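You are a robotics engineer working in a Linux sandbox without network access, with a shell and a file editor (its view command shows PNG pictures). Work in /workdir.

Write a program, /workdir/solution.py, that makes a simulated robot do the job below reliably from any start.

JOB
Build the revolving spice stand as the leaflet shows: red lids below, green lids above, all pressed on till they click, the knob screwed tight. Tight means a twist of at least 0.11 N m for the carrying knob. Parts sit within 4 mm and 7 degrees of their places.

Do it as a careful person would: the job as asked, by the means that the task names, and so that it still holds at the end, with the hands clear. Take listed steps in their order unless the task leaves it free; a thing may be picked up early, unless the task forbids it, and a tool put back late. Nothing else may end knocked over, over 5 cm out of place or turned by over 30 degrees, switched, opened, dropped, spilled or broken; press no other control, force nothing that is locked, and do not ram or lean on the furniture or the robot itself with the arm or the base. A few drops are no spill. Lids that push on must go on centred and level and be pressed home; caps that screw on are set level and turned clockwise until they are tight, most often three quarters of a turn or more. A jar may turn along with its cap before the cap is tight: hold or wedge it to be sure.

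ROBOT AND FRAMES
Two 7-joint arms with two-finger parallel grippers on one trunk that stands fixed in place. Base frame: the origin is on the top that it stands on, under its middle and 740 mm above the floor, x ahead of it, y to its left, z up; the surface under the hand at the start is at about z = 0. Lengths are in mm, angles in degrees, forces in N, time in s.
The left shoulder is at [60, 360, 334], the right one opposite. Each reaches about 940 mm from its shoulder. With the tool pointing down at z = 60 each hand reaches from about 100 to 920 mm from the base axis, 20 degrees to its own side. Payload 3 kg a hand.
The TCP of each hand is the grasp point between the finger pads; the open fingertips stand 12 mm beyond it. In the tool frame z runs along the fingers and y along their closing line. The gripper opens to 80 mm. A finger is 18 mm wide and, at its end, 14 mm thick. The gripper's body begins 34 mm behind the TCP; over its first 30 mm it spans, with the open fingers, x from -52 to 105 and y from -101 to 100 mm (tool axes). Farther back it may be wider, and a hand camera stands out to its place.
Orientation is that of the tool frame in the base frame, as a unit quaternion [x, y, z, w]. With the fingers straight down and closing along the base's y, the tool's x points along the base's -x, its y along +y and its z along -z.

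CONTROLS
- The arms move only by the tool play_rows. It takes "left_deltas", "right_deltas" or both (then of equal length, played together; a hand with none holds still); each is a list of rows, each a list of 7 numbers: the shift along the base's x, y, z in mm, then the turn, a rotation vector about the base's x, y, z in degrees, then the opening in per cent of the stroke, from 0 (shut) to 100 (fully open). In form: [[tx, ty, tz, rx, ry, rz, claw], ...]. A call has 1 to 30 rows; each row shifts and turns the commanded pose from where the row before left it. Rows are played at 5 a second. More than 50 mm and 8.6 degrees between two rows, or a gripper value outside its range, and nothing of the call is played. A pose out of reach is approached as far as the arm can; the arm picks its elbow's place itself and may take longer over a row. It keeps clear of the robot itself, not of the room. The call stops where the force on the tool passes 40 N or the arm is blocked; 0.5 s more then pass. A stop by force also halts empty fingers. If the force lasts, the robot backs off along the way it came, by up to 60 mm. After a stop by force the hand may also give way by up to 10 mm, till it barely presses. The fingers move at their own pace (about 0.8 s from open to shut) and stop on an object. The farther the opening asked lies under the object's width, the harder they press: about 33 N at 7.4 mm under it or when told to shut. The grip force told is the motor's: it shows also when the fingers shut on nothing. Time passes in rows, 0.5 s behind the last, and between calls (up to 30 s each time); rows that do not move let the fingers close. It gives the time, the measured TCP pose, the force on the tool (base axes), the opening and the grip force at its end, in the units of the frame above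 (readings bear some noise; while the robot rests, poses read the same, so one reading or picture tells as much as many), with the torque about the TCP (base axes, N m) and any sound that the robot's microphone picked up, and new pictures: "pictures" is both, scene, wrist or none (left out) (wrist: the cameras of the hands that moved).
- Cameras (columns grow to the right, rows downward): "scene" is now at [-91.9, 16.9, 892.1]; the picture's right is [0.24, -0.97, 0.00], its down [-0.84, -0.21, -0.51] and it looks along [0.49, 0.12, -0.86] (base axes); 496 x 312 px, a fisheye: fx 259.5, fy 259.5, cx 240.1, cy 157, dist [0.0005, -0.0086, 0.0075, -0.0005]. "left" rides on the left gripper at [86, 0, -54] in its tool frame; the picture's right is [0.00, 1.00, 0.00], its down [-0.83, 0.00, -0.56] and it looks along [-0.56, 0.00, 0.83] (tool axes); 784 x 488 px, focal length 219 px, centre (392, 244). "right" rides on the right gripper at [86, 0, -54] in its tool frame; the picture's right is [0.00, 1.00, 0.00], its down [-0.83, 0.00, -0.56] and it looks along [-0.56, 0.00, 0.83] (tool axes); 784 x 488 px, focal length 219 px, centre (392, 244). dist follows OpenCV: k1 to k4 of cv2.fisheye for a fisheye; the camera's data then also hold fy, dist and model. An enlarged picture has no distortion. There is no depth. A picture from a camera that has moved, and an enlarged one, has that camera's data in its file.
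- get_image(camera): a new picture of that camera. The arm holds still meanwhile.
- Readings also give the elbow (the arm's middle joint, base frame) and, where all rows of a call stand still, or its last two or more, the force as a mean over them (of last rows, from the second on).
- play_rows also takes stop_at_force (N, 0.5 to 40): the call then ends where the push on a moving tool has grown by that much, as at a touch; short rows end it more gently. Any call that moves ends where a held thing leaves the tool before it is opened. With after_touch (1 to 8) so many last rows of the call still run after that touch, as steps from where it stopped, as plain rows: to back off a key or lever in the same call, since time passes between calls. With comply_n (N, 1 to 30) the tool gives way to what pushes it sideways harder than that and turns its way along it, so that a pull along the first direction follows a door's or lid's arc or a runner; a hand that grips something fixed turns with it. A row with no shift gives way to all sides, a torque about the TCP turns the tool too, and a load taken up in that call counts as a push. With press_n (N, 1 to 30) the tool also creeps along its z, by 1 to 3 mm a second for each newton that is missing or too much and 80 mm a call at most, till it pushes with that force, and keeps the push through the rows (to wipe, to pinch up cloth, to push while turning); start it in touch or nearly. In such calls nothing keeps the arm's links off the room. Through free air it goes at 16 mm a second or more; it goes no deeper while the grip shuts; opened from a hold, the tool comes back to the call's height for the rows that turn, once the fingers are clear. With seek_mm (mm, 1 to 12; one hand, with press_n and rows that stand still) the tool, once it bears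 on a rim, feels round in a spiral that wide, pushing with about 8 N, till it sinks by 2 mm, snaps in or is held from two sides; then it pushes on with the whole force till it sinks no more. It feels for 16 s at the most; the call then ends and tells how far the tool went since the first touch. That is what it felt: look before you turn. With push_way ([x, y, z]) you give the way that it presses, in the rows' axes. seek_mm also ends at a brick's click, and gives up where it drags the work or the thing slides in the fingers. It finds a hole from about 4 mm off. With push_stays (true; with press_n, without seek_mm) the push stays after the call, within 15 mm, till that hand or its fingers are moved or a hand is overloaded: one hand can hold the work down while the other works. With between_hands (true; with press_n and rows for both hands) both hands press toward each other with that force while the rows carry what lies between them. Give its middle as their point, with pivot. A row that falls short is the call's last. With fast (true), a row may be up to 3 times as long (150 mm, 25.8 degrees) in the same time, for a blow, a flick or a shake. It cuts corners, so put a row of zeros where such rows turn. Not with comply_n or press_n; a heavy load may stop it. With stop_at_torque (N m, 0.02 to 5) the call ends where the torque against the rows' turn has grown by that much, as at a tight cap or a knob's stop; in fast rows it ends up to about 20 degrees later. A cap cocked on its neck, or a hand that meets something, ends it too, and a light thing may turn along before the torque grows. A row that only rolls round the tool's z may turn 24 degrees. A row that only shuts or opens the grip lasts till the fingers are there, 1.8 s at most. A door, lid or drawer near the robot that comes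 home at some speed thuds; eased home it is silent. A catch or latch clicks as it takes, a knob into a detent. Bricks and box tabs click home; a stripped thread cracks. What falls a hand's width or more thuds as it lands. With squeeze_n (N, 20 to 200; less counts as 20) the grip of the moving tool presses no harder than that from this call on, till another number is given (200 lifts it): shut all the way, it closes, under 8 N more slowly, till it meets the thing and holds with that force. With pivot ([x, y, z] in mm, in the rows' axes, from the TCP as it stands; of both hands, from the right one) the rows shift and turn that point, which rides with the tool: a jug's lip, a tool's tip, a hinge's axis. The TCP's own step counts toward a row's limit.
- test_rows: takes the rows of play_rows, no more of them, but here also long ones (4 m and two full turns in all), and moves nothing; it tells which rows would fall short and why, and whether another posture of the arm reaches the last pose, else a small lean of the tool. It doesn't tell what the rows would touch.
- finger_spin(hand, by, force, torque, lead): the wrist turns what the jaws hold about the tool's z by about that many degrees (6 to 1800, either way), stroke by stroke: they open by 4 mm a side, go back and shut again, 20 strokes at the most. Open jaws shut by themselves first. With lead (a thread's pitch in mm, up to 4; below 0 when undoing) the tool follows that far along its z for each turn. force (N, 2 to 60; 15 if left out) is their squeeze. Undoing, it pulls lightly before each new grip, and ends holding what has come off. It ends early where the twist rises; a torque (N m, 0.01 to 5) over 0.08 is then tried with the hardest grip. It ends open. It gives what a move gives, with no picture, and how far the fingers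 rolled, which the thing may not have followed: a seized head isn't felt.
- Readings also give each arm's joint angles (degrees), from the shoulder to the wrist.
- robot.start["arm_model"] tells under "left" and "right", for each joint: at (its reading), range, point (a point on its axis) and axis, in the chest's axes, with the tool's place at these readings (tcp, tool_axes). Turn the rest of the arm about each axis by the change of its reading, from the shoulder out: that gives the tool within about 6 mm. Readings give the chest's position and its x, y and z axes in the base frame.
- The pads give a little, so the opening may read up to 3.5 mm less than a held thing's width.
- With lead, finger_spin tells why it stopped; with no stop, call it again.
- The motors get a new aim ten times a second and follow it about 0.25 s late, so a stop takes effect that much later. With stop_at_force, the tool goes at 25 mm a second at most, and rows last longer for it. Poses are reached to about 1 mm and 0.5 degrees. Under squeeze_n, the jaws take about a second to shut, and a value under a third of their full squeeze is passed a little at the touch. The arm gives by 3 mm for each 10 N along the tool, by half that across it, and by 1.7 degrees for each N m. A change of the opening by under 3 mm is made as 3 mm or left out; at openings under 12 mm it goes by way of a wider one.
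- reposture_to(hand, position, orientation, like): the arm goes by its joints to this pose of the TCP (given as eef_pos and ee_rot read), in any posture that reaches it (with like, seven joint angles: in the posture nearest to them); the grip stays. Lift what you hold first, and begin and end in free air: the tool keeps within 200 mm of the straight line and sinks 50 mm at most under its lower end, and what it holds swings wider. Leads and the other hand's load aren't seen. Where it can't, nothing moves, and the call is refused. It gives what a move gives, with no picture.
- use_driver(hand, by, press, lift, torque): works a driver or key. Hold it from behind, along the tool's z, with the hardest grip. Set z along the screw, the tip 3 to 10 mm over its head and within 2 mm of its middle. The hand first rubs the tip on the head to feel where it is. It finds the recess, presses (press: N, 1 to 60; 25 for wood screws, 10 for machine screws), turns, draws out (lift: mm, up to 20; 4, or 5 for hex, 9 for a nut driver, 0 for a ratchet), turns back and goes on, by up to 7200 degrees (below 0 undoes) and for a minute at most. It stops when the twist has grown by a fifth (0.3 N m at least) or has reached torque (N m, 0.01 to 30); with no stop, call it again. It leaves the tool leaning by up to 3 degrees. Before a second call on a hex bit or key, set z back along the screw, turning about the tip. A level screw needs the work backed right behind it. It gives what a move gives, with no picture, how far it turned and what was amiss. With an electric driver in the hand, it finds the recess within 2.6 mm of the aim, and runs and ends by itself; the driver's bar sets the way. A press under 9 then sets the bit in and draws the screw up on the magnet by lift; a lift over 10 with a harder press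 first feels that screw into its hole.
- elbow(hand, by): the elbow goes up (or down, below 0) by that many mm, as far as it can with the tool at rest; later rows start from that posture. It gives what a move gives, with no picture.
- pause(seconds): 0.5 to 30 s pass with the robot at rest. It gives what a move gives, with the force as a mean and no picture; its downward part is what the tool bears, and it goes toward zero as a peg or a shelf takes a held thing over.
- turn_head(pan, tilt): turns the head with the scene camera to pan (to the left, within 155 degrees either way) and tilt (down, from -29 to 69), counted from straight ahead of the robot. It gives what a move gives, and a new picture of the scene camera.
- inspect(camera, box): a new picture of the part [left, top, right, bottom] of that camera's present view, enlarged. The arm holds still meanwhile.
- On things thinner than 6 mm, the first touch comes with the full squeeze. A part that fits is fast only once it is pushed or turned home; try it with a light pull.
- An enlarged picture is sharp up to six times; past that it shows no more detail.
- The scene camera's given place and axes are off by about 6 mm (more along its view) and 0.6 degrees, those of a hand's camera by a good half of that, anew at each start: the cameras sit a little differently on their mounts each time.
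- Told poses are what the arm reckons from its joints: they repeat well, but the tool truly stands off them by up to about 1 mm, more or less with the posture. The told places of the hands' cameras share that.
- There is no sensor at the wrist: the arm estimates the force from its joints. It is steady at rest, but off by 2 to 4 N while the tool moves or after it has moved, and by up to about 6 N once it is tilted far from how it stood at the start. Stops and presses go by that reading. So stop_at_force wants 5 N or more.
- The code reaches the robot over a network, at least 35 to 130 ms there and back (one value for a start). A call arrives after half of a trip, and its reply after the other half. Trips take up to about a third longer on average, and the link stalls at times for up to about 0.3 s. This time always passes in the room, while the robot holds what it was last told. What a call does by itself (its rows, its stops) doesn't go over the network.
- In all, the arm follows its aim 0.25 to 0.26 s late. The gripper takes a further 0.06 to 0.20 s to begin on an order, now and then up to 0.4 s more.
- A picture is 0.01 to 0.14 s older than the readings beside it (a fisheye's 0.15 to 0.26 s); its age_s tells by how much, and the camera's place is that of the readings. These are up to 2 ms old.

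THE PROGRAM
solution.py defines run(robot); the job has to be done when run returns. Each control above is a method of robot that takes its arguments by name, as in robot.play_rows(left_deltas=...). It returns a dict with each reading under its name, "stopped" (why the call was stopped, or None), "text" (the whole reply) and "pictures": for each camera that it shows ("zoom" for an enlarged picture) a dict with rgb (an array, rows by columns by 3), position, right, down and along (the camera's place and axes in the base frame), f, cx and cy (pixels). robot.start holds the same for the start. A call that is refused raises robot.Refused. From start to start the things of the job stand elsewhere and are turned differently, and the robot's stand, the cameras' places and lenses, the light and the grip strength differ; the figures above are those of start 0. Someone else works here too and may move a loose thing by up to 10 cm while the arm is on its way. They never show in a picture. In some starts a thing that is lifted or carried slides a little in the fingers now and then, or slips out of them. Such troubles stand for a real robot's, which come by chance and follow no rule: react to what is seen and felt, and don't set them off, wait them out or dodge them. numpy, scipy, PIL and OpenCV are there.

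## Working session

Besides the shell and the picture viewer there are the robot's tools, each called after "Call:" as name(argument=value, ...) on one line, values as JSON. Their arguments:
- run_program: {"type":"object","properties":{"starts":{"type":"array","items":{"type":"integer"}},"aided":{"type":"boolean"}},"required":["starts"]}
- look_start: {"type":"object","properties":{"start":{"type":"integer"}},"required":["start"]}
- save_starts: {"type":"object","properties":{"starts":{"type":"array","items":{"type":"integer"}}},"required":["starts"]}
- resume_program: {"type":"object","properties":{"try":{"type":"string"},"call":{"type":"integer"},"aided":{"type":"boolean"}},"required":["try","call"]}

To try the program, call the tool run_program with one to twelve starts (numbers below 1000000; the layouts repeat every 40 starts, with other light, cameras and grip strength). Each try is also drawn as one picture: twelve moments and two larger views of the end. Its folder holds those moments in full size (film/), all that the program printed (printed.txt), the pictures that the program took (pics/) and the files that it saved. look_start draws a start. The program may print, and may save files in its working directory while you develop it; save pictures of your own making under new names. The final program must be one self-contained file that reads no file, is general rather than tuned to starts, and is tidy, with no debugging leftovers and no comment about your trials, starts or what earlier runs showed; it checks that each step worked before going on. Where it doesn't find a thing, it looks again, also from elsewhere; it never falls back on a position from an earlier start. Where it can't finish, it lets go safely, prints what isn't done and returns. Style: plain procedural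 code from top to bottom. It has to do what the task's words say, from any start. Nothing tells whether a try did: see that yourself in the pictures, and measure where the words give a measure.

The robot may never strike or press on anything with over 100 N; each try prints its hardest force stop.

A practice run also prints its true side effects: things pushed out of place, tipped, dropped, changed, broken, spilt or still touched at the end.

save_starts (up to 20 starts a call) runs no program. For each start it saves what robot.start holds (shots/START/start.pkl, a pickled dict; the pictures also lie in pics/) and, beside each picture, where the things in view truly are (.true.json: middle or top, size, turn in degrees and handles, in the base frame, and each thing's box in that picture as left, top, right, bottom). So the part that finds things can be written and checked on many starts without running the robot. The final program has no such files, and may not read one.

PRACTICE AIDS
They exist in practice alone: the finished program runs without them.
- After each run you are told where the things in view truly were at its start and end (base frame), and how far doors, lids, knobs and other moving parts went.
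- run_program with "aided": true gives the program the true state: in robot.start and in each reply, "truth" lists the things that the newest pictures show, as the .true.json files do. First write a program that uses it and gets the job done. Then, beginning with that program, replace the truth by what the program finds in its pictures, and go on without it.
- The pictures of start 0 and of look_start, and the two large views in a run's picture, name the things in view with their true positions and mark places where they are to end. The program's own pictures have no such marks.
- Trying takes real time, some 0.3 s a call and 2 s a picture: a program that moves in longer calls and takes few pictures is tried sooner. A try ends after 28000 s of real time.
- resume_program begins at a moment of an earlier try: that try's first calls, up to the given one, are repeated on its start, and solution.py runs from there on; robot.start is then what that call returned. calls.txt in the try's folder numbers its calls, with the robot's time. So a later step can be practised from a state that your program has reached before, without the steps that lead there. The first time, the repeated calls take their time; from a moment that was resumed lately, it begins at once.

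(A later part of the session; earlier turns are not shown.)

```bash
cd /workdir && cat src/00_head.py src/05_parts.py src/10_geometry.py src/20_robot.py src/30_room.py
```

```text
"""Builds the revolving spice stand in the order of its leaflet.

Units are mm, degrees and N. A part is a dict with its kind, the middle of its
underside p and its rotation R (z along its axis), both in the base frame.
"""
from itertools import product

import cv2
import numpy as np
from scipy import ndimage
from scipy.optimize import least_squares
from scipy.spatial import cKDTree
from scipy.spatial.distance import cdist
from scipy.spatial.transform import Rotation

SIDE = {'left': 1, 'right': -1}
OTHER = {'left': 'right', 'right': 'left'}
UP = np.array([0.0, 0.0, 1.0])
STANDING, LYING, INVERTED = range(3)
STROKE = 80.0
JOINT_RANGE = np.array([[-164, 164], [-99, 99], [-164, 164], [6, 174],
                        [-164, 164], [-33, 179], [-209, 119]], float)
PARKED = np.array([0, -25, 0, 85, 0, 90, -45], float)

state = {}


class Failed(Exception):
    """A step that went wrong, so that the table has to be looked over again."""


class Blocked(Failed):
    """A plan that proved impossible before anything was touched."""


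# ------------------------------------------------------------------- parts

# Profiles (radius, height) from the middle of the underside to the middle of the top.
LID = [(0, 0), (22.67, 0), (22.67, 16.5), (21.2, 18), (0, 18)]
PROFILE = {
    'foot': [(0, 0), (67.7, 0), (67.7, 9.3), (66, 11), (0, 11)],
    'rod': [(0, 162), (3.95, 162), (2.96, 163), (0, 163)],
    'carousel': [(0, 0), (81.85, 0), (81.85, 4.2), (0, 4.2)],
    'jar': [(0, 0), (19.7, 0), (21.9, 2.2), (21.9, 56), (18.4, 58), (18.4, 67), (17.45, 68), (0, 68)],
    'red lid': LID,
    'green lid': LID,
    'spacer': [(0, 0), (11.95, 0), (11.95, 70), (0, 70)],
    'knob': [(0, 0), (11.95, 0), (11.95, 52.5), (15.8, 56.3), (15.8, 74.1), (12.7, 77.2), (0, 77.2)],
}
RADIUS = {kind: max(r for r, _ in profile) for kind, profile in PROFILE.items()}
HEIGHT = {kind: profile[-1][1] for kind, profile in PROFILE.items()} | {'carousel': 30.0}
COUNT = {'carousel': 2, 'red lid': 4, 'green lid': 4, 'knob': 1, 'spacer': 1, 'jar': 8}

CUP_CIRCLE, CUP_OUTSIDE, CUP_INSIDE, CUP_RIM, CUP_FLOOR = 54.0, 26.15, 24.65, 16.0, 4.2
HUB, BORE = 12.95, 4.5
CUPS = CUP_CIRCLE * np.array([[1, 0, 0], [0, 1, 0], [-1, 0, 0], [0, -1, 0]])
ROD_TOP, TIER = 163.0, 100.0

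# Height of each part's underside in the lower tier; the upper one stands TIER higher.
SEAT = {'foot': 0.0, 'carousel': 20.0, 'jar': 24.2, 'red lid': 82.0, 'green lid': 82.0, 'spacer': 50.0, 'knob': 50.0}

# The parts as solid cylinders: radius, lowest and highest z, and the x and y of the axis.
PIECES = {kind: [(RADIUS[kind], 0, HEIGHT[kind], 0, 0)] for kind in PROFILE} | {
    'foot': [(68, 0, 11, 0, 0), (21, 11, 20, 0, 0), (4, 20, ROD_TOP, 0, 0)],
    'carousel': [(82, 0, CUP_FLOOR, 0, 0), (HUB, 0, 30, 0, 0), *((CUP_OUTSIDE, 0, CUP_RIM, x, y) for x, y, _ in CUPS)],
    'jar': [(22, 0, 56, 0, 0), (18.4, 56, 68, 0, 0)],
    'rod': [(4, ROD_TOP - 2, ROD_TOP, 0, 0)],
    'knob': [(12, 0, 54, 0, 0), (16, 54, 77, 0, 0)],
}

# Round edges on the parts' tops: radius, middle, reach and step in degrees from the side
# of the eye, and 1 where the inside is the brighter.
MARKS = {
    'rod': [(3.95, 162 * UP, 180, 6, 1), (2.96, 163 * UP, 180, 6, 1)],
    'spacer': [(11.95, 70 * UP, 85, 3, 1), (BORE, 70 * UP, 180, 12, -1)],
    'jar': [(17.45, 68 * UP, 180, 4, 1), (15.9, 68 * UP, 180, 3, -1),
            (18.4, 58 * UP, 80, 3, -1), (21.9, 56 * UP, 80, 3, 1)],
    'carousel': [(BORE, 30 * UP, 180, 12, -1), (HUB, 30 * UP, 180, 6, 1)] + [
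        (radius, cup + CUP_RIM * UP, 180, 6, sign)
        for cup in CUPS for radius, sign in ((CUP_OUTSIDE, 1), (CUP_INSIDE, -1))],
}

# Weights on the logarithms of red, green and blue that make a part brighter than its ground.
TINT = {'foot': (-1, -0.2, 0.7), 'knob': (-1, -0.2, 0.7), 'rod': (0.33, 0.33, 0.33),
        'carousel': (0.2, 0.3, 0.5), 'spacer': (-0.3, 0.3, 0.8), 'jar': (-1.2, 0.15, 1.65),
        'red lid': (1, -0.7, -0.3), 'green lid': (-1, 1, 0)}


# ---------------------------------------------------------------- geometry

def unit(v):
    return v / np.maximum(np.linalg.norm(v, axis=-1, keepdims=True), 1e-9)


def about(axis, angle):
    """Rotation by an angle about x (0), y (1) or z (2)."""
    c, s = np.cos(np.radians(angle)), np.sin(np.radians(angle))
    i, j = (axis + 1) % 3, (axis + 2) % 3
    R = np.eye(3)
    R[i, i], R[i, j], R[j, i], R[j, j] = c, -s, s, c
    return R


def turn_of(R):
    return Rotation.from_matrix(R).as_rotvec(degrees=True)


def turned(vector):
    return Rotation.from_rotvec(vector, degrees=True).as_matrix()


def level(angle):
    """Level unit vector(s) at these angles from the x axis."""
    a = np.radians(angle)
    return np.stack([np.cos(a), np.sin(a), 0 * a], -1)


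def bearing(v):
    return np.degrees(np.arctan2(v[..., 1], v[..., 0]))


def lean(axis):
    """Angle of a unit vector from straight up."""
    return np.degrees(np.arccos(np.clip(axis[2], -1, 1)))


def apart(a, b):
    return float(np.linalg.norm((a - b)[:2]))


def pointing(yaw, tilt=0.0):
    """Tool rotation, fingers down. The camera looks toward yaw; a tilt raises it."""
    return about(2, yaw) @ about(1, 180 + tilt)


def attitude(part):
    return round(lean(part['R'][:, 2]) / 90)


def middle_of(part):
    return part['p'] + part['R'][:, 2] * HEIGHT[part['kind']] / 2


def resting(kind, spot, how=STANDING, yaw=0.0):
    """A part on the table with its middle over a spot. Lying, it has its top toward yaw and its x downward."""
    R = about(2, yaw) @ about(1, 85.9 if (kind, how) == ('knob', LYING) else 90 * how)
    height = HEIGHT[kind] / 2 if how != LYING else 14.5 if kind == 'knob' else RADIUS[kind]
    return {'kind': kind, 'p': spot + height * UP - R[:, 2] * HEIGHT[kind] / 2, 'R': R}


# -------------------------------------------------------------- kinematics

def shoulder(hand):
    return np.array([60.0, 360.0 * SIDE[hand], 334.0])


def forward(hand, q):
    """Tool position and rotation, elbow and wrist at these joint readings."""
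    s = -SIDE[hand]
    R = about(2, s * q[0]) @ about(1, q[1]) @ about(2, s * q[2])
    elbow = shoulder(hand) + R @ [82.5, 0, 316]
    R = R @ about(1, q[3])
    wrist = elbow + R @ [-82.5, 0, 384]
    R = R @ about(2, s * q[4]) @ about(1, q[5])
    return wrist + R @ [-88, 0, 207], R @ about(2, s * q[6]), elbow, wrist


def posture(hand, p, R):
    """Joints that reach a pose with the elbow upright and room to spare, or None."""
    s = -SIDE[hand]
    q7 = np.arange(-195.0, 106.0)
    x6 = level(-s * q7) @ R.T
    y6 = np.cross(R[:, 2], x6)
    span = p - 207 * R[:, 2] + 88 * x6 - shoulder(hand)
    length = np.linalg.norm(span, axis=1)
    upper, fore = np.hypot(316, 82.5), np.hypot(384, 82.5)
    at_elbow = np.clip((upper ** 2 + fore ** 2 - length ** 2) / (2 * upper * fore), -1, 1)
    at_shoulder = np.clip((upper ** 2 + length ** 2 - fore ** 2) / (2 * upper * length), -1, 1)
    q1 = bearing(span)
    q2 = np.arccos(span[:, 2] / length) - np.arccos(at_shoulder) - np.arctan2(82.5, 316)
    q4 = np.pi - np.arccos(at_elbow) + np.arctan2(82.5, 316) + np.arctan2(82.5, 384)
    forearm = level(q1) * np.sin(q2 + q4)[:, None] + UP * np.cos(q2 + q4)[:, None]
    y4 = level(q1 + 90)
    q5 = np.arctan2((np.cross(y4, y6) * forearm).sum(1), (y4 * y6).sum(1))
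    q6 = np.arctan2(-(forearm * x6).sum(1), forearm @ R[:, 2])
    q = np.stack([s * q1, *np.degrees([q2, 0 * q2, q4, s * q5, q6]), q7], 1)
    good = ((q > JOINT_RANGE[:, 0] + 3) & (q < JOINT_RANGE[:, 1] - 3)).all(1)
    good &= (length < upper + fore - 15) & (abs(q[:, 0]) < 125) & (abs(q[:, 4]) < 110)
    miss = abs((forearm * y6).sum(1))
    good &= miss < 0.012
    return q[np.where(good, miss + abs(q5) / 30, 1).argmin()] if good.any() else None


# ------------------------------------------------------------- robot calls

def call(control, **arguments):
    reply = getattr(state['robot'], control)(**arguments)
    state['now'].update(reply)
    state['snaps'] += 'snap' in reply['text']
    return reply


def pose(hand):
    now = state['now']
    return (np.array(now[hand + '_eef_pos'], float),
            Rotation.from_quat(now[hand + '_ee_rot']).as_matrix())


def joints(hand):
    return np.array(state['now'][hand + '_joint angles'], float)


def opening(hand):
    return state['now'][hand + '_opening']


def carried(hand):
    """The part that a hand holds, in the base frame, or None."""
    load = state['load'][hand]
    p, R = pose(hand)
    return load and {**load, 'p': p + R @ load['p'], 'R': R @ load['R']}


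def height_of(hand):
    return carried(hand)['p'][2]


def take_up(hand, part):
    """Notes where a part sits in the hand."""
    p, R = pose(hand)
    state['load'][hand] = {'kind': part['kind'], 'p': (part['p'] - p) @ R, 'R': R.T @ part['R']}


def between(a, b, step=45.0, turn=8.0):
    """Poses on the straight way from pose a to pose b."""
    shift, spin = b[0] - a[0], turn_of(b[1] @ a[1].T)
    n = int(np.ceil(max(np.linalg.norm(shift) / step, np.linalg.norm(spin) / turn, 1)))
    return [(a[0] + shift * i / n, turned(spin * i / n) @ a[1]) for i in range(1, n + 1)]


def rows_for(hand, poses):
    """Rows through the poses, in the tenths that the robot plays, and the pose where they end."""
    p, R = state['aim'][hand]
    rows = []
    for next_p, next_R in poses:
        shift, turn = np.round(next_p - p, 1), np.round(turn_of(next_R @ R.T), 1)
        rows.append([*shift.tolist(), *turn.tolist(), 100 * state['gap'][hand] / STROKE])
        p, R = p + shift, turned(turn) @ R
    return rows, (p, R)


def in_reach(hand, poses):
    stride = int(np.ceil(len(poses) / 30))
    rows = rows_for(hand, poses[::-1][::stride][::-1])[0]
    return 'fall short' not in call('test_rows', **{hand + '_deltas': rows})['text']


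def play(hand, poses, may_stop=False, **options):
    """Moves through the poses and gives the last reply."""
    for i in range(0, len(poses), 30):
        rows, end = rows_for(hand, poses[i:i + 30])
        reply = call('play_rows', **{hand + '_deltas': rows}, **options)
        strayed = np.linalg.norm(pose(hand)[0] - end[0]) > 6 and 'stop_at_force' not in options
        state['aim'][hand] = pose(hand) if reply['stopped'] or strayed else end
        if state['load'][hand] and opening(hand) < state['grip'][hand]['width'] - 8:
            state['load'][hand] = None
            raise Failed(f'the {hand} hand lost its load')
        if not may_stop and (reply['stopped'] or strayed):
            raise Failed(f"the {hand} hand stopped short: {reply['stopped'] or 'it strayed from its way'}")
        if reply['stopped']:
            break
    return reply


def glide(hand, p, R=None, step=45.0, **options):
    aim = state['aim'][hand]
    return play(hand, between(aim, (p, aim[1] if R is None else R), step), **options)


def rise(hand, by, step=45.0, **options):
    return glide(hand, state['aim'][hand][0] + by * UP, step=step, **options)


def jaws(hand, gap, **options):
    state['gap'][hand] = float(np.clip(gap, 0, STROKE))
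    return play(hand, [state['aim'][hand]], **options)
# ---------------------------------------------------------- keeping clear

# The hand as rounded boxes in the tool frame: middle, half sizes, corner radius about z.
HAND = np.array([[0, 0, -49, 20, 103, 15, 8], [0, 0, -82, 27, 104, 18, 15],
                 [-41, 0, -64, 11, 18, 22, 0], [95, 0, -66, 21, 17, 21, 0],
                 [54, 0, -84, 26, 9, 12, 0], [0, 0, -180, 44, 44, 80, 44],
                 [0, -62, -140, 30, 30, 24, 22], [0, 75, -118, 12, 32, 14, 8]], float)
CORNERS = np.array([[x, y, z] for x in (-1, 1) for y in (-1, 1) for z in (-1, 1)], float)
HAND_CORNERS = (HAND[:, None, :3] + HAND[:, None, 3:6] * CORNERS).reshape(-1, 3)


def column(radius, low, high, x=0.0, y=0.0):
    """Points on the side and the ends of an upright cylinder."""
    def ring(r, z):
        return level(np.linspace(0, 360, int(0.8 * r) + 4, endpoint=False)) * r + [x, y, z]
    side = [ring(radius, z) for z in np.linspace(low, high, int((high - low) / 11) + 2)]
    ends = [ring(r, z) for r in np.arange(0, radius - 4, 10) for z in (low, high)]
    return np.concatenate(side + ends)


# Points on the robot's trunk and on the bases of its arms.
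ARM_BASE = np.concatenate([column(72, 0, 140, 60), column(95, 0, 25, 30), column(60, 140, 400, 60),
                           column(58, 230, 400, 60, 72), column(58, 230, 400, 60, -72)])
OWN = np.concatenate([column(48, 0, 500, -5), ARM_BASE + [0, 360, 0], ARM_BASE - [0, 360, 0]])


def points_of(part):
    return part['p'] + np.concatenate([column(*piece) for piece in PIECES[part['kind']]]) @ part['R'].T


def standing(*without):
    return [part for part in state['loose'] + state['built'] if not any(part is other for other in without)]


def top_of_stand():
    """The highest carousel on the stand, or its foot."""
    return [part for part in state['built'] if part['kind'] in ('foot', 'carousel')][-1]


def things(*without):
    """Points on everything that stands on the table."""
    return np.concatenate([state['furniture'], state['unknown'], *map(points_of, standing(*without))])


def obstacles(*without):
    return np.concatenate([OWN, things(*without)])


def box_gap(points, boxes):
    """Least distance from the points to rounded boxes, below zero inside one."""
    least, points = 30.0, np.ascontiguousarray(points.T)
    for box in boxes:
        d = abs(points - box[:3, None]) - box[3:6, None]
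        x, y, z = d[:, (d < 30).all(0)]
        x, y = x + box[6], y + box[6]
        side = np.hypot(np.maximum(x, 0), np.maximum(y, 0)) + np.minimum(np.maximum(x, y), 0) - box[6]
        gaps = np.hypot(np.maximum(side, 0), np.maximum(z, 0)) + np.minimum(np.maximum(side, z), 0)
        least = gaps.min(initial=least)
    return least


def wall_gaps(points):
    back, right, left = state['walls']
    x, y = points[..., 0], points[..., 1]
    return np.minimum(back - x, np.minimum(y - right, left - y))


def hand_gap(p, R, gap, cloud, load=None):
    """Clearance of the hand, opened by gap, and of its load."""
    cloud = cloud[(abs(cloud[:, 0] - p[0]) < 300) & (abs(cloud[:, 1] - p[1]) < 300) & (cloud[:, 2] > p[2] - 130)]
    fingers = [[0, s * (gap / 2 + y), z, 10, wide, 11.5, 3]
               for s in (1, -1) for y, z, wide in ((7.5, 0.5, 7.5), (15, -22.5, 13.5))]
    corners = p + HAND_CORNERS @ R.T
    least = min(box_gap((cloud - p) @ R, np.vstack([HAND, fingers])), wall_gaps(corners).min(), corners[:, 2].min())
    if load is not None:
        r, half = RADIUS[load['kind']], HEIGHT[load['kind']] / 2
        inside = ((cloud - p) @ R - load['p']) @ load['R']
        least = min(least, box_gap(inside, np.array([[0, 0, half, r, r, half, r]])))
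    return least


def arm_gap(hand, q, cloud):
    """Clearance of the wrist, the forearm and the elbow, which may swing out on the way."""
    p, R, elbow, wrist = forward(hand, q)
    axle = 65 * np.cross(R[:, 2], unit(p - 207 * R[:, 2] - wrist))
    balls = np.array([wrist + axle, wrist - axle] + [wrist + f * (elbow - wrist) for f in (0, 0.25, 0.5, 1)])
    radii = np.array([58, 58, 70, 72, 72, 100])
    cloud = cloud[cloud[:, 2] > (balls[:, 2] - radii).min() - 30]
    cloud = cloud[np.hypot(*(cloud - shoulder(hand)).T[:2]) > 132]
    return (np.min([cdist(balls, cloud).min(1, initial=200), wall_gaps(balls), balls[:, 2]], 0) - radii).min()


def clearance(hand, q, cloud):
    gap = max(opening(hand), state['gap'][hand])
    return min(hand_gap(*forward(hand, q)[:2], gap, cloud, state['load'][hand]), arm_gap(hand, q, cloud))


def sweep(hand, q0, q1):
    """Joint sets on the way from q0 to q1, a row apart."""
    for n in range(max(1, int(abs(q1 - q0).max() / 12)), 200):
        way = [q0 + (q1 - q0) * i / n for i in range(n + 1)]
        poses = [forward(hand, q) for q in way]
        if all(np.linalg.norm(a[0] - b[0]) < 44 and np.trace(a[1] @ b[1].T) > 1 + 2 * np.cos(np.radians(7.2))
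               for a, b in zip(poses, poses[1:])):
            break
    return way[1:]


def reposture(hand, p, R, q):
    """Goes by the joints to a pose, which also sets the elbow upright, if the way is clear. Tells whether it did."""
    cloud, q0 = things(), joints(hand)
    narrowest = min(clearance(hand, q0, cloud), clearance(hand, q, cloud), 14) - 3
    if any(clearance(hand, step, cloud) < narrowest for step in sweep(hand, q0, q)):
        return False
    try:
        reply = call('reposture_to', hand=hand, position=p.tolist(), like=q.tolist(),
                     orientation=Rotation.from_matrix(R).as_quat().tolist())
    except state['robot'].Refused:
        return False
    state['aim'][hand] = pose(hand) if reply['stopped'] else (p, R)
    if reply['stopped']:
        raise Failed(f"the {hand} hand stopped short: {reply['stopped']}")
    return True


def unfold(hand):
    """Gets an arm out of an awkward posture, to the nearest upright one high over the table that it has a way to."""
    spots = [shoulder(hand) + far * level(way) + z * UP
             for far, way, z in product((330, 450), range(-90, 91, 30), (0, 120))]
    postures = [posture(hand, p, pointing(yaw, tilt)) for p, yaw, tilt in product(spots, range(0, 360, 60), (0, 40))]
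    postures = sorted((q for q in postures if q is not None), key=lambda q: np.linalg.norm(q - joints(hand)))
    cloud = obstacles()
    return any(clearance(hand, q, cloud) > 25 and reposture(hand, *forward(hand, q)[:2], q) for q in postures)


def raised(hand, p, R, height, pull):
    """A posture over p at that height, pulled toward the open table and drawn in or out as the arm needs."""
    p = p + pull * unit(([420, 220 * SIDE[hand], 0] - p) * [1, 1, 0])
    outward = unit((p - shoulder(hand)) * [1, 1, 0])
    for shift in (0, 30, -30, 60, -60, 100, -100):
        q = posture(hand, np.array([p[0], p[1], max(p[2], height)]) + shift * outward, R)
        if q is not None:
            return q
    return None


def routes(hand, p, R, q, margin):
    """Ways to a pose that stay clear of everything, each as low as it can be; only their ends may be narrow."""
    cloud, here, q0 = obstacles(), state['aim'][hand], joints(hand)
    first, last = clearance(hand, q0, cloud), clearance(hand, q, cloud)
    for narrow, *pulls in product((0, 4, 9), (0, 150), (0, 150)) if last >= margin else ():
        for height in (0, 150, 210, 270, 330, 400, 480):
            stops = [raised(hand, *end, height, pull) for end, pull in zip((here, (p, R)), pulls)
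                     if end[0][2] < height - 10 or pull]
            stops = [q0] + [s for s in stops if s is not None] + [q]
            way = [step for a, b in zip(stops, stops[1:]) for step in sweep(hand, a, b)]
            rows = np.arange(len(way) - 1)
            needed = np.minimum(*[min(end - 2, 3 if narrow else 20) + 2 * np.maximum(away - narrow * (end > 0), 0)
                                  for end, away in ((first, rows), (last, rows[::-1]))])
            if all(clearance(hand, way[i], cloud) >= min(20, needed[i]) for i in sorted(rows, key=lambda i: i % 3)):
                poses = [forward(hand, step)[:2] for step in way[:-1]]
                yield [c for a, b in zip([here] + poses, poses + [(p, R)]) for c in between(a, b, 49, 8.3)]
                break


def travel(hand, p, R, then=(), q=None, margin=2.0):
    """Goes round all obstacles to a pose that is clear by margin, if the poses in then can follow.

    Tells whether it did.
    """
    q = posture(hand, p, R) if q is None else q
    for way in () if q is None else routes(hand, p, R, q, margin):
        if in_reach(hand, way + list(then)):
            play(hand, way)
            if abs(joints(hand) - q).max() > 8 and not reposture(hand, p, R, q):
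                call('elbow', hand=hand, by=300)
            return True
    return False


def park(hand):
    """Folds an arm up, out of the other one's way."""
    if abs(joints(hand) - PARKED)[[1, 3, 5]].max() < 8:
        return
    p, R = forward(hand, PARKED)[:2]
    if not travel(hand, p, R, q=PARKED):
        if not unfold(hand):
            rise(hand, 60, may_stop=True)
        if not reposture(hand, p, R, PARKED) and not travel(hand, p, R, q=PARKED):
            raise Failed(f'the {hand} hand finds no way up')
```

```bash
cd /workdir && cat src/50_survey.py
```

```text
# ------------------------------------------------------ surveying the table

CELL = 3.0
GRID = np.stack(np.meshgrid(np.arange(0, 900, CELL), np.arange(-921, 921, CELL), [0.0], indexing='ij'), -1)[:, :, 0]
VIEWPOINTS = ((330, 440, 30), (590, 440, 12), (600, 260, 12), (600, 70, 12), (310, 90, 30))


def shades(picture):
    """Redness, lightness and blueness against the table's; not a number where the hand is in view."""
    log = cv2.GaussianBlur(picture['log'], (0, 0), 0.7)
    image = np.dstack([log[..., 0] - log[..., 1], log.mean(2), log[..., 2] - log[..., 0]])
    v, u = np.indices(log.shape[:2])
    side = abs(u - 392)
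    image[(v > 395) | ((v > 285) & (side > 55 + 0.3 * (v - 285)) & (side < 135 + 1.1 * (v - 285)))] = np.nan

    def terms(u, v):
        u, v = u / 392 - 1, v / 244 - 1
        return np.stack([1 + 0 * u, u, v, u * u, u * v, v * v], -1).astype(np.float32)

    cells = GRID[40:235:3, 105:510:3]
    pixels = project(picture, cells)
    values = sample(image, pixels)
    valid = ~np.isnan(values[..., 0])
    A, values = terms(*pixels[valid].T), values[valid]
    miss = values - np.median(values[cells[valid, 0] < 580], 0)
    for tolerance in (2.0, 1.5, 1.0):
        table = (abs(miss) < tolerance * np.array([0.025, 0.25, 0.035])).all(1)
        field = np.linalg.solve(A[table].T @ A[table] + np.diag([0, 1, 1, 3, 3, 3]), A[table].T @ values[table])
        miss = values - A @ field
    return image - terms(u, v) @ field.astype(np.float32)


def top_views(pictures, *heights):
    """What the five steepest pictures show over every cell at each height."""
    views, slants = [], []
    for picture in pictures:
        view = np.array([sample(picture['shades'], project(picture, GRID + z * UP)) for z in heights])
        slant = np.linalg.norm((GRID - picture['eye'])[..., :2], axis=2) / picture['eye'][2]
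        slant[np.isnan(view[..., 0]).any(0)] = 9
        view[:, slant > 1.3] = np.nan
        views.append(view)
        slants.append(slant)
    return np.take_along_axis(np.stack(views, 1), np.argsort(slants, axis=0)[None, :5, ..., None], 1)


def agreed(evidence):
    """The lower median of the views, where there are any."""
    count = (~np.isnan(evidence)).sum(0, keepdims=True)
    return np.nan_to_num(np.take_along_axis(np.sort(evidence, 0), np.maximum(count - 1, 0) // 2, 0)[0])


def ramp(value, zero, one):
    return np.clip((value - zero) / (one - zero), 0, 1)


def disc_mean(image, outer, inner=-1.0):
    n = int(outer / CELL) + 1
    r = CELL * np.hypot(*np.mgrid[-n:n + 1, -n:n + 1])
    kernel = ((r <= outer) & (r > inner)).astype(np.float32)
    return cv2.filter2D(image.astype(np.float32), -1, kernel / kernel.sum())


def spot_score(sign, radius):
    """How much a sign fills a disc and not the ring round it."""
    return disc_mean(sign, radius) - disc_mean(sign, radius + 16, radius + 8)


def near(p, radius):
    return np.hypot(GRID[..., 0] - p[0], GRID[..., 1] - p[1]) < radius


def read_table(pictures):
    """Maps of the table: where it is covered, where by brown card, and how much each cell looks like each part."""
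    for picture in pictures:
        picture['shades'] = shades(picture)
    views = top_views(pictures, 7, 35, 60, 70)
    red, light, blue = np.moveaxis(views[0], -1, 0)
    odd = np.maximum(ramp(abs(red), 0.05, 0.13), ramp(blue, 0.04, 0.12))
    bare = ndimage.binary_opening(ndimage.median_filter(np.nan_to_num(odd, nan=1).min(0), 3) < 0.5, iterations=2)
    labels = ndimage.label(bare)[0]
    bare = labels == np.bincount(labels[bare]).argmax()
    upright = views[:3, ..., 2].min(0)
    scores = {
        'foot': spot_score(agreed(ramp(blue, 0.1, 0.22) * ramp(-light, -0.3, 0)), 63),
        'carousel': spot_score(agreed(ramp(blue, 0.03, 0.1) * ramp(light, -0.3, 0)), 77),
        'red lid': spot_score(agreed(ramp(red, 0.25, 0.5)), 20),
        'green lid': spot_score(agreed(ramp(-red, 0.15, 0.35)), 20),
        'knob': np.maximum(*(spot_score(agreed(ramp(view[..., 2], 0.1, 0.22) * ramp(-view[..., 1], 0.05, 0.3)), 13)
                             for view in views[::3])),
        'spacer': (spot_score(agreed(ramp(views[3, ..., 1], 0.2, 0.7)), 11)
                   * ramp(disc_mean(agreed(upright), 9), 0, 0.03)),
        'jar': spot_score(agreed(ramp(upright, 0.02, 0.14)), 19),
    }
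    bulky = disc_mean(disc_mean(bare, 33) < 0.01, 39) > 0.001
    for kind, score in scores.items():
        score -= np.maximum(disc_mean(~bare, RADIUS[kind] + 26, RADIUS[kind] + 16) - 0.4, 0)
        score[bulky & (RADIUS[kind] < 30)] = 0
    scores['stand'] = spot_score(~bare & near(state['axis'], 190), 80) + 0.15 * near(state['axis'], 12)
    scores['anything'] = disc_mean(~bare & ~bulky, 25)
    return {'bare': bare, 'card': agreed(red) > 0.1, 'scores': scores}


def furniture_of(maps, free):
    """Points on the carton and the leaning leaflet, which stand behind the parts."""
    blocked = ndimage.binary_opening(~maps['bare'] & free & (GRID[..., 0] > 520), np.ones((15, 15)))
    heights = np.zeros(blocked.shape)
    labels, count = ndimage.label(blocked)
    for i in range(1, count + 1):
        piece = labels == i
        front = np.percentile(GRID[piece, 0], 0.5)
        slope = np.clip(15 + 1.9 * (GRID[piece, 0] - front), 0, 275)
        heights[piece] = 125 if maps['card'][piece].mean() > 0.4 else slope
    heights = ndimage.maximum_filter(heights, 3)[::3, ::3]
    solid = heights[..., None] > np.arange(0, 300, 12)
    i, j, k = np.nonzero(solid & ~ndimage.binary_erosion(solid, border_value=1))
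    return GRID[3 * i, 3 * j] + 12 * (k[:, None] + 0.5) * UP


def table_area(bare):
    """The cells where a part may stand, and the back, right and left bounds of the room."""
    sides = GRID[0, bare[50:170].mean(0) > 0.5, 1]
    back = GRID[bare.sum(1) > 25, 0, 0].max()
    free = (GRID[..., 0] < back) & (GRID[..., 1] > sides.min() + 15) & (GRID[..., 1] < sides.max() - 25)
    free &= ~(near((45, 360), 100) | near((45, -360), 100) | near((0, 0), 65))
    return free, (back, sides.min(), sides.max() + 40)


def survey():
    """Pictures of the whole table from above, by both hands, from other places each time."""
    shots = []
    offset = 25 * level(120.0 * state['surveys']) * (state['surveys'] > 0)
    state['surveys'] += 1
    for hand in SIDE:
        park(OTHER[hand])
        state['gap'][hand] = STROKE
        for x, y, tilt in VIEWPOINTS:
            if travel(hand, np.array([x, y * SIDE[hand], 370.0]) + offset, pointing(0, tilt), margin=15):
                shots.append((hand, call('get_image', camera=hand)['pictures'][hand]))
    return shots


def overlook(spot):
    """Brings a camera high over a spot, that of the hand already at work if it can. Gives the hand, or None."""
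    R = pointing(0, 20)
    for hand in sorted(SIDE, key=lambda hand: pose(hand)[0][2]):
        inward, outward = unit([450, 150 * SIDE[hand], 0] - spot), unit((spot - shoulder(hand)) * [1, 1, 0])
        for shift in [far * inward for far in (0, 70, 140, 210)] + [140 * outward, 210 * outward, 300 * inward]:
            p = spot + shift + 330 * UP
            if posture(hand, p, R) is not None:
                park(OTHER[hand])
                if travel(hand, p, R, margin=25):
                    return hand
    return None


def recognise(hand, kind, spot):
    """The part near a spot as a close look shows it, whichever way up it is, with its match."""
    part = resting(kind, spot)
    picture = picture_of(hand, part, 15 if kind == 'carousel' else 60)
    if kind == 'carousel':
        freedom = ON_TABLE if hand in state['calibrated'] else UNBOUND
        part = fit(picture, part, freedom, 14, swung(part, range(-45, 45, 3)))
        propped = [guess for way in range(0, 360, 30)
                   for guess in swung(part, (3, 6, 10), level(way + 90), part['p'] + RADIUS[kind] * level(way))]
        return part if part['match'] > 0.55 else fit(picture, part, ANYHOW, 10, propped)
    fits = [fit(picture, part, ON_TABLE, 18)]
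    if fits[0]['match'] < 0.75:
        part = resting(kind, spot, LYING)
        part = fit(picture, part, ON_TABLE, 30, swung(part, range(0, 360, 10), pivot=spot))
        fits += [fit(picture, part, ON_TABLE, 8, swung(part, range(end - 8, end + 9, 2), pivot=middle_of(part)))
                 for end in (0, 180)]
        fits += [fit(picture, resting(kind, spot, INVERTED), ON_TABLE, 18)] if kind == 'jar' else []
    return right_way(picture, max(fits, key=lambda seen: seen['match']))


def number_of(kind, trust=0.0):
    """How many parts of a kind have been seen with more than that trust."""
    return sum(part['kind'] == kind and part.get('trust', 1) > trust for part in standing())


def peak(score, free):
    cell = np.unravel_index(np.where(free, score, 0).argmax(), score.shape)
    return GRID[cell].copy(), score[cell] * free[cell]


def collect(kind, score, free):
    """Looks closely at the free peaks of a score for the missing parts of a kind, and takes their cells out of free."""
    for _ in range(COUNT[kind] - number_of(kind, 0.75) + 3):
        spot, height = peak(score, free)
        if number_of(kind, 0.75) == COUNT[kind] or height < 0.22:
            return
        score = score * ~near(spot, RADIUS[kind] + 12)
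        hand = overlook(spot)
        part = hand and recognise(hand, kind, spot)
        off = apart(middle_of(part), state['axis']) if part else 0
        if off < 76 or part['match'] < (0.6 if off < 115 and len(state['built']) > 1 else 0.36):
            continue
        if all(apart(middle_of(part), middle_of(other)) > 22 for other in state['loose']):
            state['loose'].append({**part, 'trust': part['match'] + height / 2})
            for end in (part['p'], middle_of(part), 2 * middle_of(part) - part['p']):
                free &= ~near(end, RADIUS[kind] + 8)


def take_stock(shots, kinds):
    """Notes where the stand, the loose parts of these kinds and the furniture are."""
    maps = read_table([corrected(*shot) for shot in shots])
    scores = maps['scores']
    free, state['walls'] = table_area(maps['bare'])
    spot, height = peak(scores['foot'], free)
    if len(state['built']) > 1 or (state['pending'] and height < 0.4):
        spot, height = peak(scores['stand'], free)
    if height < 0.4:
        raise Failed('the stand is not to be seen')
    if len(state['built']) < 2 or apart(spot, state['axis']) > 15:
        state['axis'] = spot
    state['built'] = [renewed(part) for part in state['built']] or [place_of('foot', 0)]
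    free &= ~near(state['axis'], 84)

    for part in state['loose']:
        scores[part['kind']] += 0.25 * (near(middle_of(part), 8) & ~maps['bare'])
    state['loose'] = []
    for kind in kinds:
        collect(kind, scores[kind], free)
    for kind in list(kinds)[1:]:
        collect(kind, scores['anything'], free)
    for part in sorted(state['loose'], key=lambda part: part['trust']):
        if number_of(part['kind']) > COUNT[part['kind']]:
            state['loose'] = [other for other in state['loose'] if other is not part]
        else:
            free &= ~near(middle_of(part), RADIUS[part['kind']] + 25)
    unknown = GRID[::3, ::3][((scores['anything'] > 0.45) & free)[::3, ::3]]
    state['unknown'] = np.concatenate([unknown + z * UP for z in range(0, 71, 14)])
    state['furniture'] = furniture_of(maps, free)
```

```bash
cd /workdir && cat src/60_handling.py
```

```text
# ------------------------------------------------------ taking and carrying

TILTS = (0, 15, -15, 30, -30, 38, 46, 54, 65)
SLANTS = (-45, 70, 62, -52, 82, 89, -86, -65, 115, -110)
THREADED = ('carousel', 'spacer', 'knob')
MIDDLE = np.array([400.0, 0.0, 0.0])
MEETING = np.array([500.0, 0.0, 400.0])

# Where the fingers take a part: its width there, their height on it, and how far
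# they stay off its axis when it lies.
GRIP = {'knob': (31.5, 69, 1.3), 'jar': (44, 46, 4), 'spacer': (24, 67, 6.5),
        'red lid': (45.6, 16.5, 5), 'green lid': (45.6, 16.5, 5)}
BY_ENDS = {'jar': 13, 'spacer': 6}


def grip_at(x, z, yaw, tilt, width, play=8.0):
    """The tool's pose in a part's frame, the width that it grips, and how much wider it opens on each side."""
    return {'p': np.array([x, 0, z]), 'R': pointing(yaw, tilt), 'tilt': tilt, 'width': width, 'play': play}


def grip_by_ends(kind, tilt, roll):
    """A grip along the axis of a lying part."""
    R = about(2, tilt) @ about(1, 90) @ about(2, roll)
    return {'p': HEIGHT[kind] / 2 * UP - BY_ENDS[kind] * R[:, 2], 'R': R,
            'tilt': 95 + abs(tilt + 1) + roll / 180, 'width': HEIGHT[kind], 'play': (STROKE - HEIGHT[kind]) / 2}


def grips(part, goal):
    """The ways to hold a part that is to go to a goal, the better ones first."""
    kind = part['kind']
    tilts = TILTS if 'tier' not in goal else TILTS[:1 if kind == 'knob' else 3 if kind in THREADED else 5]
    if kind == 'carousel' and goal.get('tier') == 0:
        return [grip_at(CUP_CIRCLE, 17.3 + abs(tilt) / 8, yaw, tilt, 2 * CUP_OUTSIDE, 4)
                for tilt in tilts for yaw in (180 + 35, 180 - 35)]
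    if kind == 'carousel':
        return [grip_at(0, 24, 45, tilt, 2 * HUB, 5) for tilt in tilts]
    width, z, off = GRIP[kind]
    if attitude(part) == LYING:
        z = min(z, HEIGHT[kind] - 12) if kind in THREADED else z
        found = [grip_at(-off, z, 180 * (tilt > 0), tilt, width) for tilt in SLANTS]
        found.append(grip_at(-5, HEIGHT[kind] / 3, 180, 135, 2 * PIECES[kind][0][0]))
        return found + [grip_by_ends(kind, *way) for way in product((0, 30, -30), (90, -90)) if kind in BY_ENDS]
    found = [grip_at(0, z, 0, tilt, width) for tilt in tilts]
    if kind.endswith('lid'):
        lowest = [max(1.7 + level(abs(tilt)) @ [12, 9, 0], 4 + level(tilt) @ [-42, 52, 0]) for tilt in tilts]
        found = [grip_at(0, z, 0, tilt, width) for z, tilt in zip(lowest, tilts) if z < 22]
    if attitude(part) == INVERTED:
        over = about(0, 180)
        return [{**grip, 'p': HEIGHT[kind] * UP + over @ grip['p'], 'R': over @ grip['R']} for grip in found]
    return found


def alike(part):
    """The turns about its axis that leave a part as good as it was."""
    if part['kind'] == 'carousel' and part.get('tier') != 0:
        return range(0, 360, 90)
    return (0, 12, -12) if attitude(part) == LYING and 'fallen' not in part else range(0, 360, 15)


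def clear_height(part):
    """How far over its place a part is held while the hand looks."""
    if 'tier' not in part:
        return 75.0
    if part['kind'] in THREADED:
        return ROD_TOP + 30 - part['p'][2]
    return 85.0 if part['kind'] == 'jar' else 60.0


def stances(hand, part, grip, cloud):
    """The tool poses that hold a part in its place and can be reached from above, the best first."""
    found = []
    gap, over = grip['width'] + 2 * grip['play'], clear_height(part)
    close_by = cloud[(abs(cloud - part['p'])[:, :2] < 260).all(1)]
    for turn in alike(part):
        frame = part['R'] @ about(2, turn)
        p, R = part['p'] + frame @ grip['p'], frame @ grip['R']
        tips = p[2] + 12 * R[2, 2] - 9 * abs(R[2, 0]) - (gap / 2 + 14) * abs(R[2, 1])
        drop = np.clip(max(3 - p[2] - (HAND_CORNERS @ R[2]).min(), -tips), 0, part.get('may drop', 0))
        upward = 'tier' in part or lean(-R[:, 2]) < 35
        way = -R[:, 2] if 'fallen' in part else UP if upward else unit(0.3 * UP - R[:, 2])
        p, top = p + drop * UP, p + over * way
        if part['kind'] == 'spacer' and 'tier' in part:
            p[2] = ROD_TOP - 29
        ends = [posture(hand, end, R) for end in (p, top)] if R[2, 2] < 0 and tips + drop > -4 else [None]
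        if any(q is None for q in ends) or abs(ends[0] - ends[1]).max() > 70:
            continue
        room = 20
        for at in np.linspace(p, top, int(over / 30) + 2):
            room = min(room, hand_gap(at, R, gap, close_by)) if room > 2 else room
        if room > 2:
            room = min(room, *(arm_gap(hand, q, cloud) - 3 - 22 * ramp(abs(q[5]), 35, 10) for q in ends))
        if room > 2:
            spare = min(np.minimum(q - JOINT_RANGE[:, 0], JOINT_RANGE[:, 1] - q).min() for q in ends)
            merit = 4 * np.log(room) + 0.15 * min(spare, 30) - 0.01 * abs(ends[0][6] + 45) - 0.5 * drop
            merit += min(tips + drop, 0) - 10 * abs(R[2, 1])
            found.append({'p': p, 'R': R, 'over': top, 'way': way, 'drop': drop, 'merit': merit})
    return sorted(found, key=lambda stance: -stance['merit'])


def bar(hand, part, grip):
    state['no way'].append((hand, grip['tilt'], middle_of(part)))


def barred(hand, part, grip):
    """How often the robot has already found no way to this grip."""
    return sum((hand, grip['tilt']) == (other, tilt) and np.linalg.norm(middle_of(part) - spot) < 15
               for other, tilt, spot in state['no way'])


def best_plan(parts, goal):
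    """The best way to bring one of the parts to a goal with one hand, or None."""
    best = {'merit': -np.inf}
    everything, puts = obstacles(), {}
    for rank in range(len(SLANTS) + 7):
        for part in parts:
            for grip in grips(part, goal)[rank:rank + 1]:
                for hand in SIDE:
                    key = hand, rank, attitude(part)
                    if key not in puts:
                        puts[key] = stances(hand, goal, grip, everything)
                    awkward = abs(grip['tilt']) * (1 if attitude(part) == INVERTED else 0.25)
                    awkward += 20 * barred(hand, goal, grip)
                    merit = puts[key][0]['merit'] - awkward if puts[key] else -np.inf
                    hopeless = merit + 15.5 <= best['merit'] or barred(hand, part, grip)
                    takes = [] if hopeless else stances(hand, part, grip, obstacles(part))
                    if takes and merit + takes[0]['merit'] > best['merit']:
                        best = {'hand': hand, 'part': part, 'grip': grip, 'merit': merit + takes[0]['merit']}
        if best['merit'] > 21 and rank % 2 == 0:
            break
    return best if 'hand' in best else None


def hover(hand, part, grip, cloud, onward=np.zeros(3)):
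    """Goes over a part's place, turned so that the hand can come down there and shift onward.

    Gives that stance, or None.
    """
    found = stances(hand, part, grip, cloud)
    for stance in [one for one in found if posture(hand, one['p'] + onward, one['R']) is not None][:6]:
        down = stance['p'], stance['R']
        if travel(hand, stance['over'], stance['R'], [down] + between(down, (down[0] + onward, down[1]))):
            state['way'][hand] = stance['way']
            return stance
    return None


def locate(hand, part):
    """Fits a loose part anew from where the hand is."""
    how = attitude(part)
    angles = range(-45, 45, 3) if part['kind'] == 'carousel' else range(-9, 10, 3) if how == LYING else [0]
    guesses = swung(part, angles, pivot=middle_of(part))
    picture = picture_of(hand, part, 15)
    seen = fit(picture, part, ON_TABLE, 12, guesses)
    if seen['match'] < 0.4:
        raise Failed(f"the {part['kind']} is not where it was")
    part.update(right_way(picture, {**seen, 'R': seen['R'] if len(guesses) > 1 else part['R']}))
    if attitude(part) != how:
        raise Blocked(f"the {part['kind']} is the other way up")


def refine(hand, part):
    """Sharpens the pose of a fallen part, if its edges show well enough."""
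    picture = picture_of(hand, part, 15)
    guesses = [guess for one in swung(part, (0, -6, 6), part['R'][:, 0], middle_of(part))
               for guess in swung(one, (0, -6, 6), part['R'][:, 1], middle_of(part))]
    seen = fit(picture, part, ANYHOW, 5, guesses)
    if seen['match'] > 0.65:
        part.update(right_way(picture, seen))


def check_still(hand, part, in_full_view):
    """Makes sure that a part has stayed where the hand is going."""
    seen = inspect_part(hand, part, ON_TABLE, 8)
    shifted = apart(middle_of(seen), middle_of(part)) > 5.5
    if (shifted or seen['match'] < 0.25) if in_full_view else (shifted and seen['match'] > 0.5):
        raise Failed(f"the {part['kind']} has moved")


def lower(hand, by, force):
    """Goes down that far or until it touches, then eases off."""
    rise(hand, -by, 5, may_stop=True, stop_at_force=force)
    pressing = pose(hand)[0][2] - state['aim'][hand][0][2]
    if pressing > 2.5:
        rise(hand, pressing, may_stop=True)


def open_for(hand, grip):
    state['grip'][hand], state['gap'][hand] = grip, grip['width'] + 2 * grip['play']


def close_on(hand, part):
    jaws(hand, 0)
    if not -5 < opening(hand) - state['grip'][hand]['width'] < 2:
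        raise Failed(f"the fingers did not close on the {part['kind']}")
    take_up(hand, part)


def approach(hand, part, grip):
    """Goes over a part, looks where it is, and gives the stance in which to take it."""
    for _ in range(3):
        try:
            stance = hover(hand, part, grip, obstacles(part))
        except Failed:
            bar(hand, part, grip)
            raise
        if stance:
            (refine if 'fallen' in part else locate)(hand, part)
            for take in stances(hand, part, grip, obstacles(part)):
                way = between(state['aim'][hand], (take['p'], take['R']))
                if np.linalg.norm(turn_of(take['R'] @ stance['R'].T)) < 12 and in_reach(hand, way):
                    return take
    bar(hand, part, grip)
    raise Blocked(f"the {hand} hand finds no way to the {part['kind']}")


def pick(hand, part, grip):
    """Grips a part and lifts it."""
    park(OTHER[hand])
    open_for(hand, grip)
    take = approach(hand, part, grip)
    glide(hand, take['p'] + 45 * take['way'], take['R'])
    check_still(hand, part, in_full_view='fallen' not in part)
    glide(hand, take['p'], step=15, may_stop=True, stop_at_force=9)
    if np.linalg.norm(pose(hand)[0] - take['p']) > 8:
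        bar(hand, part, grip)
        raise Failed(f"the fingers met something at the {part['kind']}")
    check_still(hand, part, in_full_view=False)
    close_on(hand, part)
    state['loose'] = [other for other in state['loose'] if other is not part]
    rise(hand, 10)
    glide(hand, take['over'], step=20)


def check_load(hand):
    """Looks how the part really sits in the fingers, unless it points at the camera, which hides its tilt."""
    p, R = pose(hand)
    load = carried(hand)
    if abs(unit(p + R @ MOUNT - middle_of(load)) @ load['R'][:, 2]) > 0.96:
        return
    picture = picture_of(hand, load, 13)
    best = fit(picture, load, IN_HAND, 0.3, frame=R)
    spun = swung(load, range(-12, 13, 2) if load['kind'] == 'carousel' else [0], load['R'][:, 2], p)
    for search, tipped, enough in ((6, 4, 0.45), (12, 24, 0.55)):
        guesses = [guess for one in spun for guess in swung(one, range(-tipped, tipped + 1, 2), R[:, 1], p)]
        seen = fit(picture, load, IN_HAND, search, guesses, R)
        best = seen if seen['match'] > max(best['match'] + 0.08, enough) else best
    if best['match'] > 0.45:
        take_up(hand, best)


def check_grip(hand):
    """Makes sure that the part has not slid too far in the fingers to be fitted."""
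    check_load(hand)
    load, grip = state['load'][hand], state['grip'][hand]
    aside = abs(np.linalg.norm((load['p'] @ load['R'])[:2]) - grip['p'][0])
    tipped = lean(grip['R'] @ load['R'][:, 2])
    if max(1.6 * aside, tipped) > (4 if load['kind'] == 'knob' else 10):
        raise Failed(f"the {load['kind']} has slid in the fingers")


def line_up(hand, p, axis=UP, step=20.0):
    """Sets the held part's axis and brings the middle of its underside to p."""
    load, R = state['load'][hand], state['aim'][hand][1]
    R = turned(np.degrees(np.cross(R @ load['R'][:, 2], axis))) @ R
    glide(hand, p - R @ load['p'], R, step)


def let_go(hand, by=75.0):
    """Opens the fingers and draws the hand back the way it came."""
    state['load'][hand] = None
    jaws(hand, state['grip'][hand]['width'] + 2 * state['grip'][hand]['play'])
    glide(hand, state['aim'][hand][0] + by * state['way'][hand], step=20)


def handy(part, cloud):
    """Whether a part can be taken from straight above."""
    return any(stances(hand, part, grips(part, part)[0], cloud) for hand in SIDE)


def free_places(part):
    """Places on the table with room all round a part, the handiest first. A lying part is to stand if it can."""
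    spots = GRID[74:215:8, 100:515:8].reshape(-1, 3)
    cloud = obstacles(part)
    room = np.minimum(cKDTree(np.vstack([cloud, state['lane']])[:, :2]).query(spots[:, :2])[0], wall_gaps(spots) - 60)
    merit = np.minimum(room, 110) - 0.1 * np.linalg.norm(spots - MIDDLE, axis=1)
    chosen = []
    for i in np.argsort(-merit):
        if room[i] > RADIUS[part['kind']] + 20 and all(apart(spots[i], c) > 70 for c in chosen + [part['p']]):
            chosen.append(spots[i])
    chosen = sorted(chosen[:12], key=lambda spot: not handy(resting(part['kind'], spot), cloud))
    ways = [(STANDING, 0), (INVERTED, 0)] + [(LYING, yaw) for yaw in range(0, 360, 60)]
    ways = [way for way in ways if 'fallen' in part or way[0] in (attitude(part), attitude(part) // 2 * 2)]
    return [{**resting(part['kind'], spot, *way), 'may drop': 16} for way in ways for spot in chosen[:8]]


def put_down(hand, places):
    """Sets the held part on the first of the places that the hand can reach and that proves to be empty."""
    early_touches = 0
    for place in places:
        stance = hover(hand, place, state['grip'][hand], obstacles())
        if not stance:
            continue
        check_load(hand)
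        line_up(hand, place['p'] + (stance['drop'] + 30) * UP, place['R'][:, 2])
        lower(hand, 30 if stance['drop'] else 32, 6)
        if height_of(hand) < place['p'][2] + stance['drop'] + 6 or early_touches == 2:
            let_go(hand)
            state['loose'].append({**place, 'may drop': 0, 'moved': True})
            return
        early_touches += 1
        rise(hand, 45, 20)
    raise Failed(f'the {hand} hand finds no place to put its load down')


def turn_over(hand):
    """Passes a part that is held on its head to the other hand, which sets it down the right way up."""
    other, across = OTHER[hand], level(-90.0 * SIDE[hand])
    upright = resting(state['load'][hand]['kind'], MEETING * [1, 1, 0])
    grip = grips(upright, upright)[0]
    if not travel(hand, MEETING, np.stack([UP, np.cross(across, UP), across], 1)):
        raise Failed(f'the {hand} hand finds no way to the {other} one')
    state['way'].update({hand: -across, other: across})
    check_load(hand)
    part = carried(hand)
    p = part['p'] + grip['p'][2] * part['R'][:, 2]
    R = np.stack([level(180.0), np.cross(level(180.0), across), -across], 1)
    open_for(other, grip)
    if not travel(other, p + 70 * across, R, [(p, R)]):
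        raise Failed(f'the {other} hand finds no way to the {hand} one')
    glide(other, p, step=15, stop_at_force=9)
    close_on(other, part)
    let_go(hand, 70)
    park(hand)
    put_down(other, free_places(upright))


def can_grip(part, cloud):
    return any(stances(hand, part, grip, cloud) for grip in grips(part, part) for hand in SIDE)


def move_aside(part):
    """Sets a part in a free place, rightly up if it can. Tells whether it did."""
    places = free_places(part) if can_grip(part, obstacles(part)) else []
    for i, place in enumerate(places):
        plan = best_plan([part], place)
        if plan:
            pick(plan['hand'], part, plan['grip'])
            if attitude(part) == INVERTED and plan['grip']['tilt'] == 0:
                turn_over(plan['hand'])
            else:
                put_down(plan['hand'], places[i:])
            return True
    return False


def hemmed_in(part):
    """Whether the stand will have grown into the way of the hands by the time that a part is due."""
    if 'hemmed in' not in part:
        height = 103 if part['kind'] in ('carousel', 'red lid', 'spacer') else 203
        stand = state['axis'] + np.concatenate([column(84, 0, height), column(10, 0, ROD_TOP)])
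        under_it = apart(middle_of(part), state['axis']) < 85 + RADIUS[part['kind']]
        part['hemmed in'] = under_it or not can_grip(part, np.concatenate([OWN, state['furniture'], stand]))
    return part['hemmed in']
```

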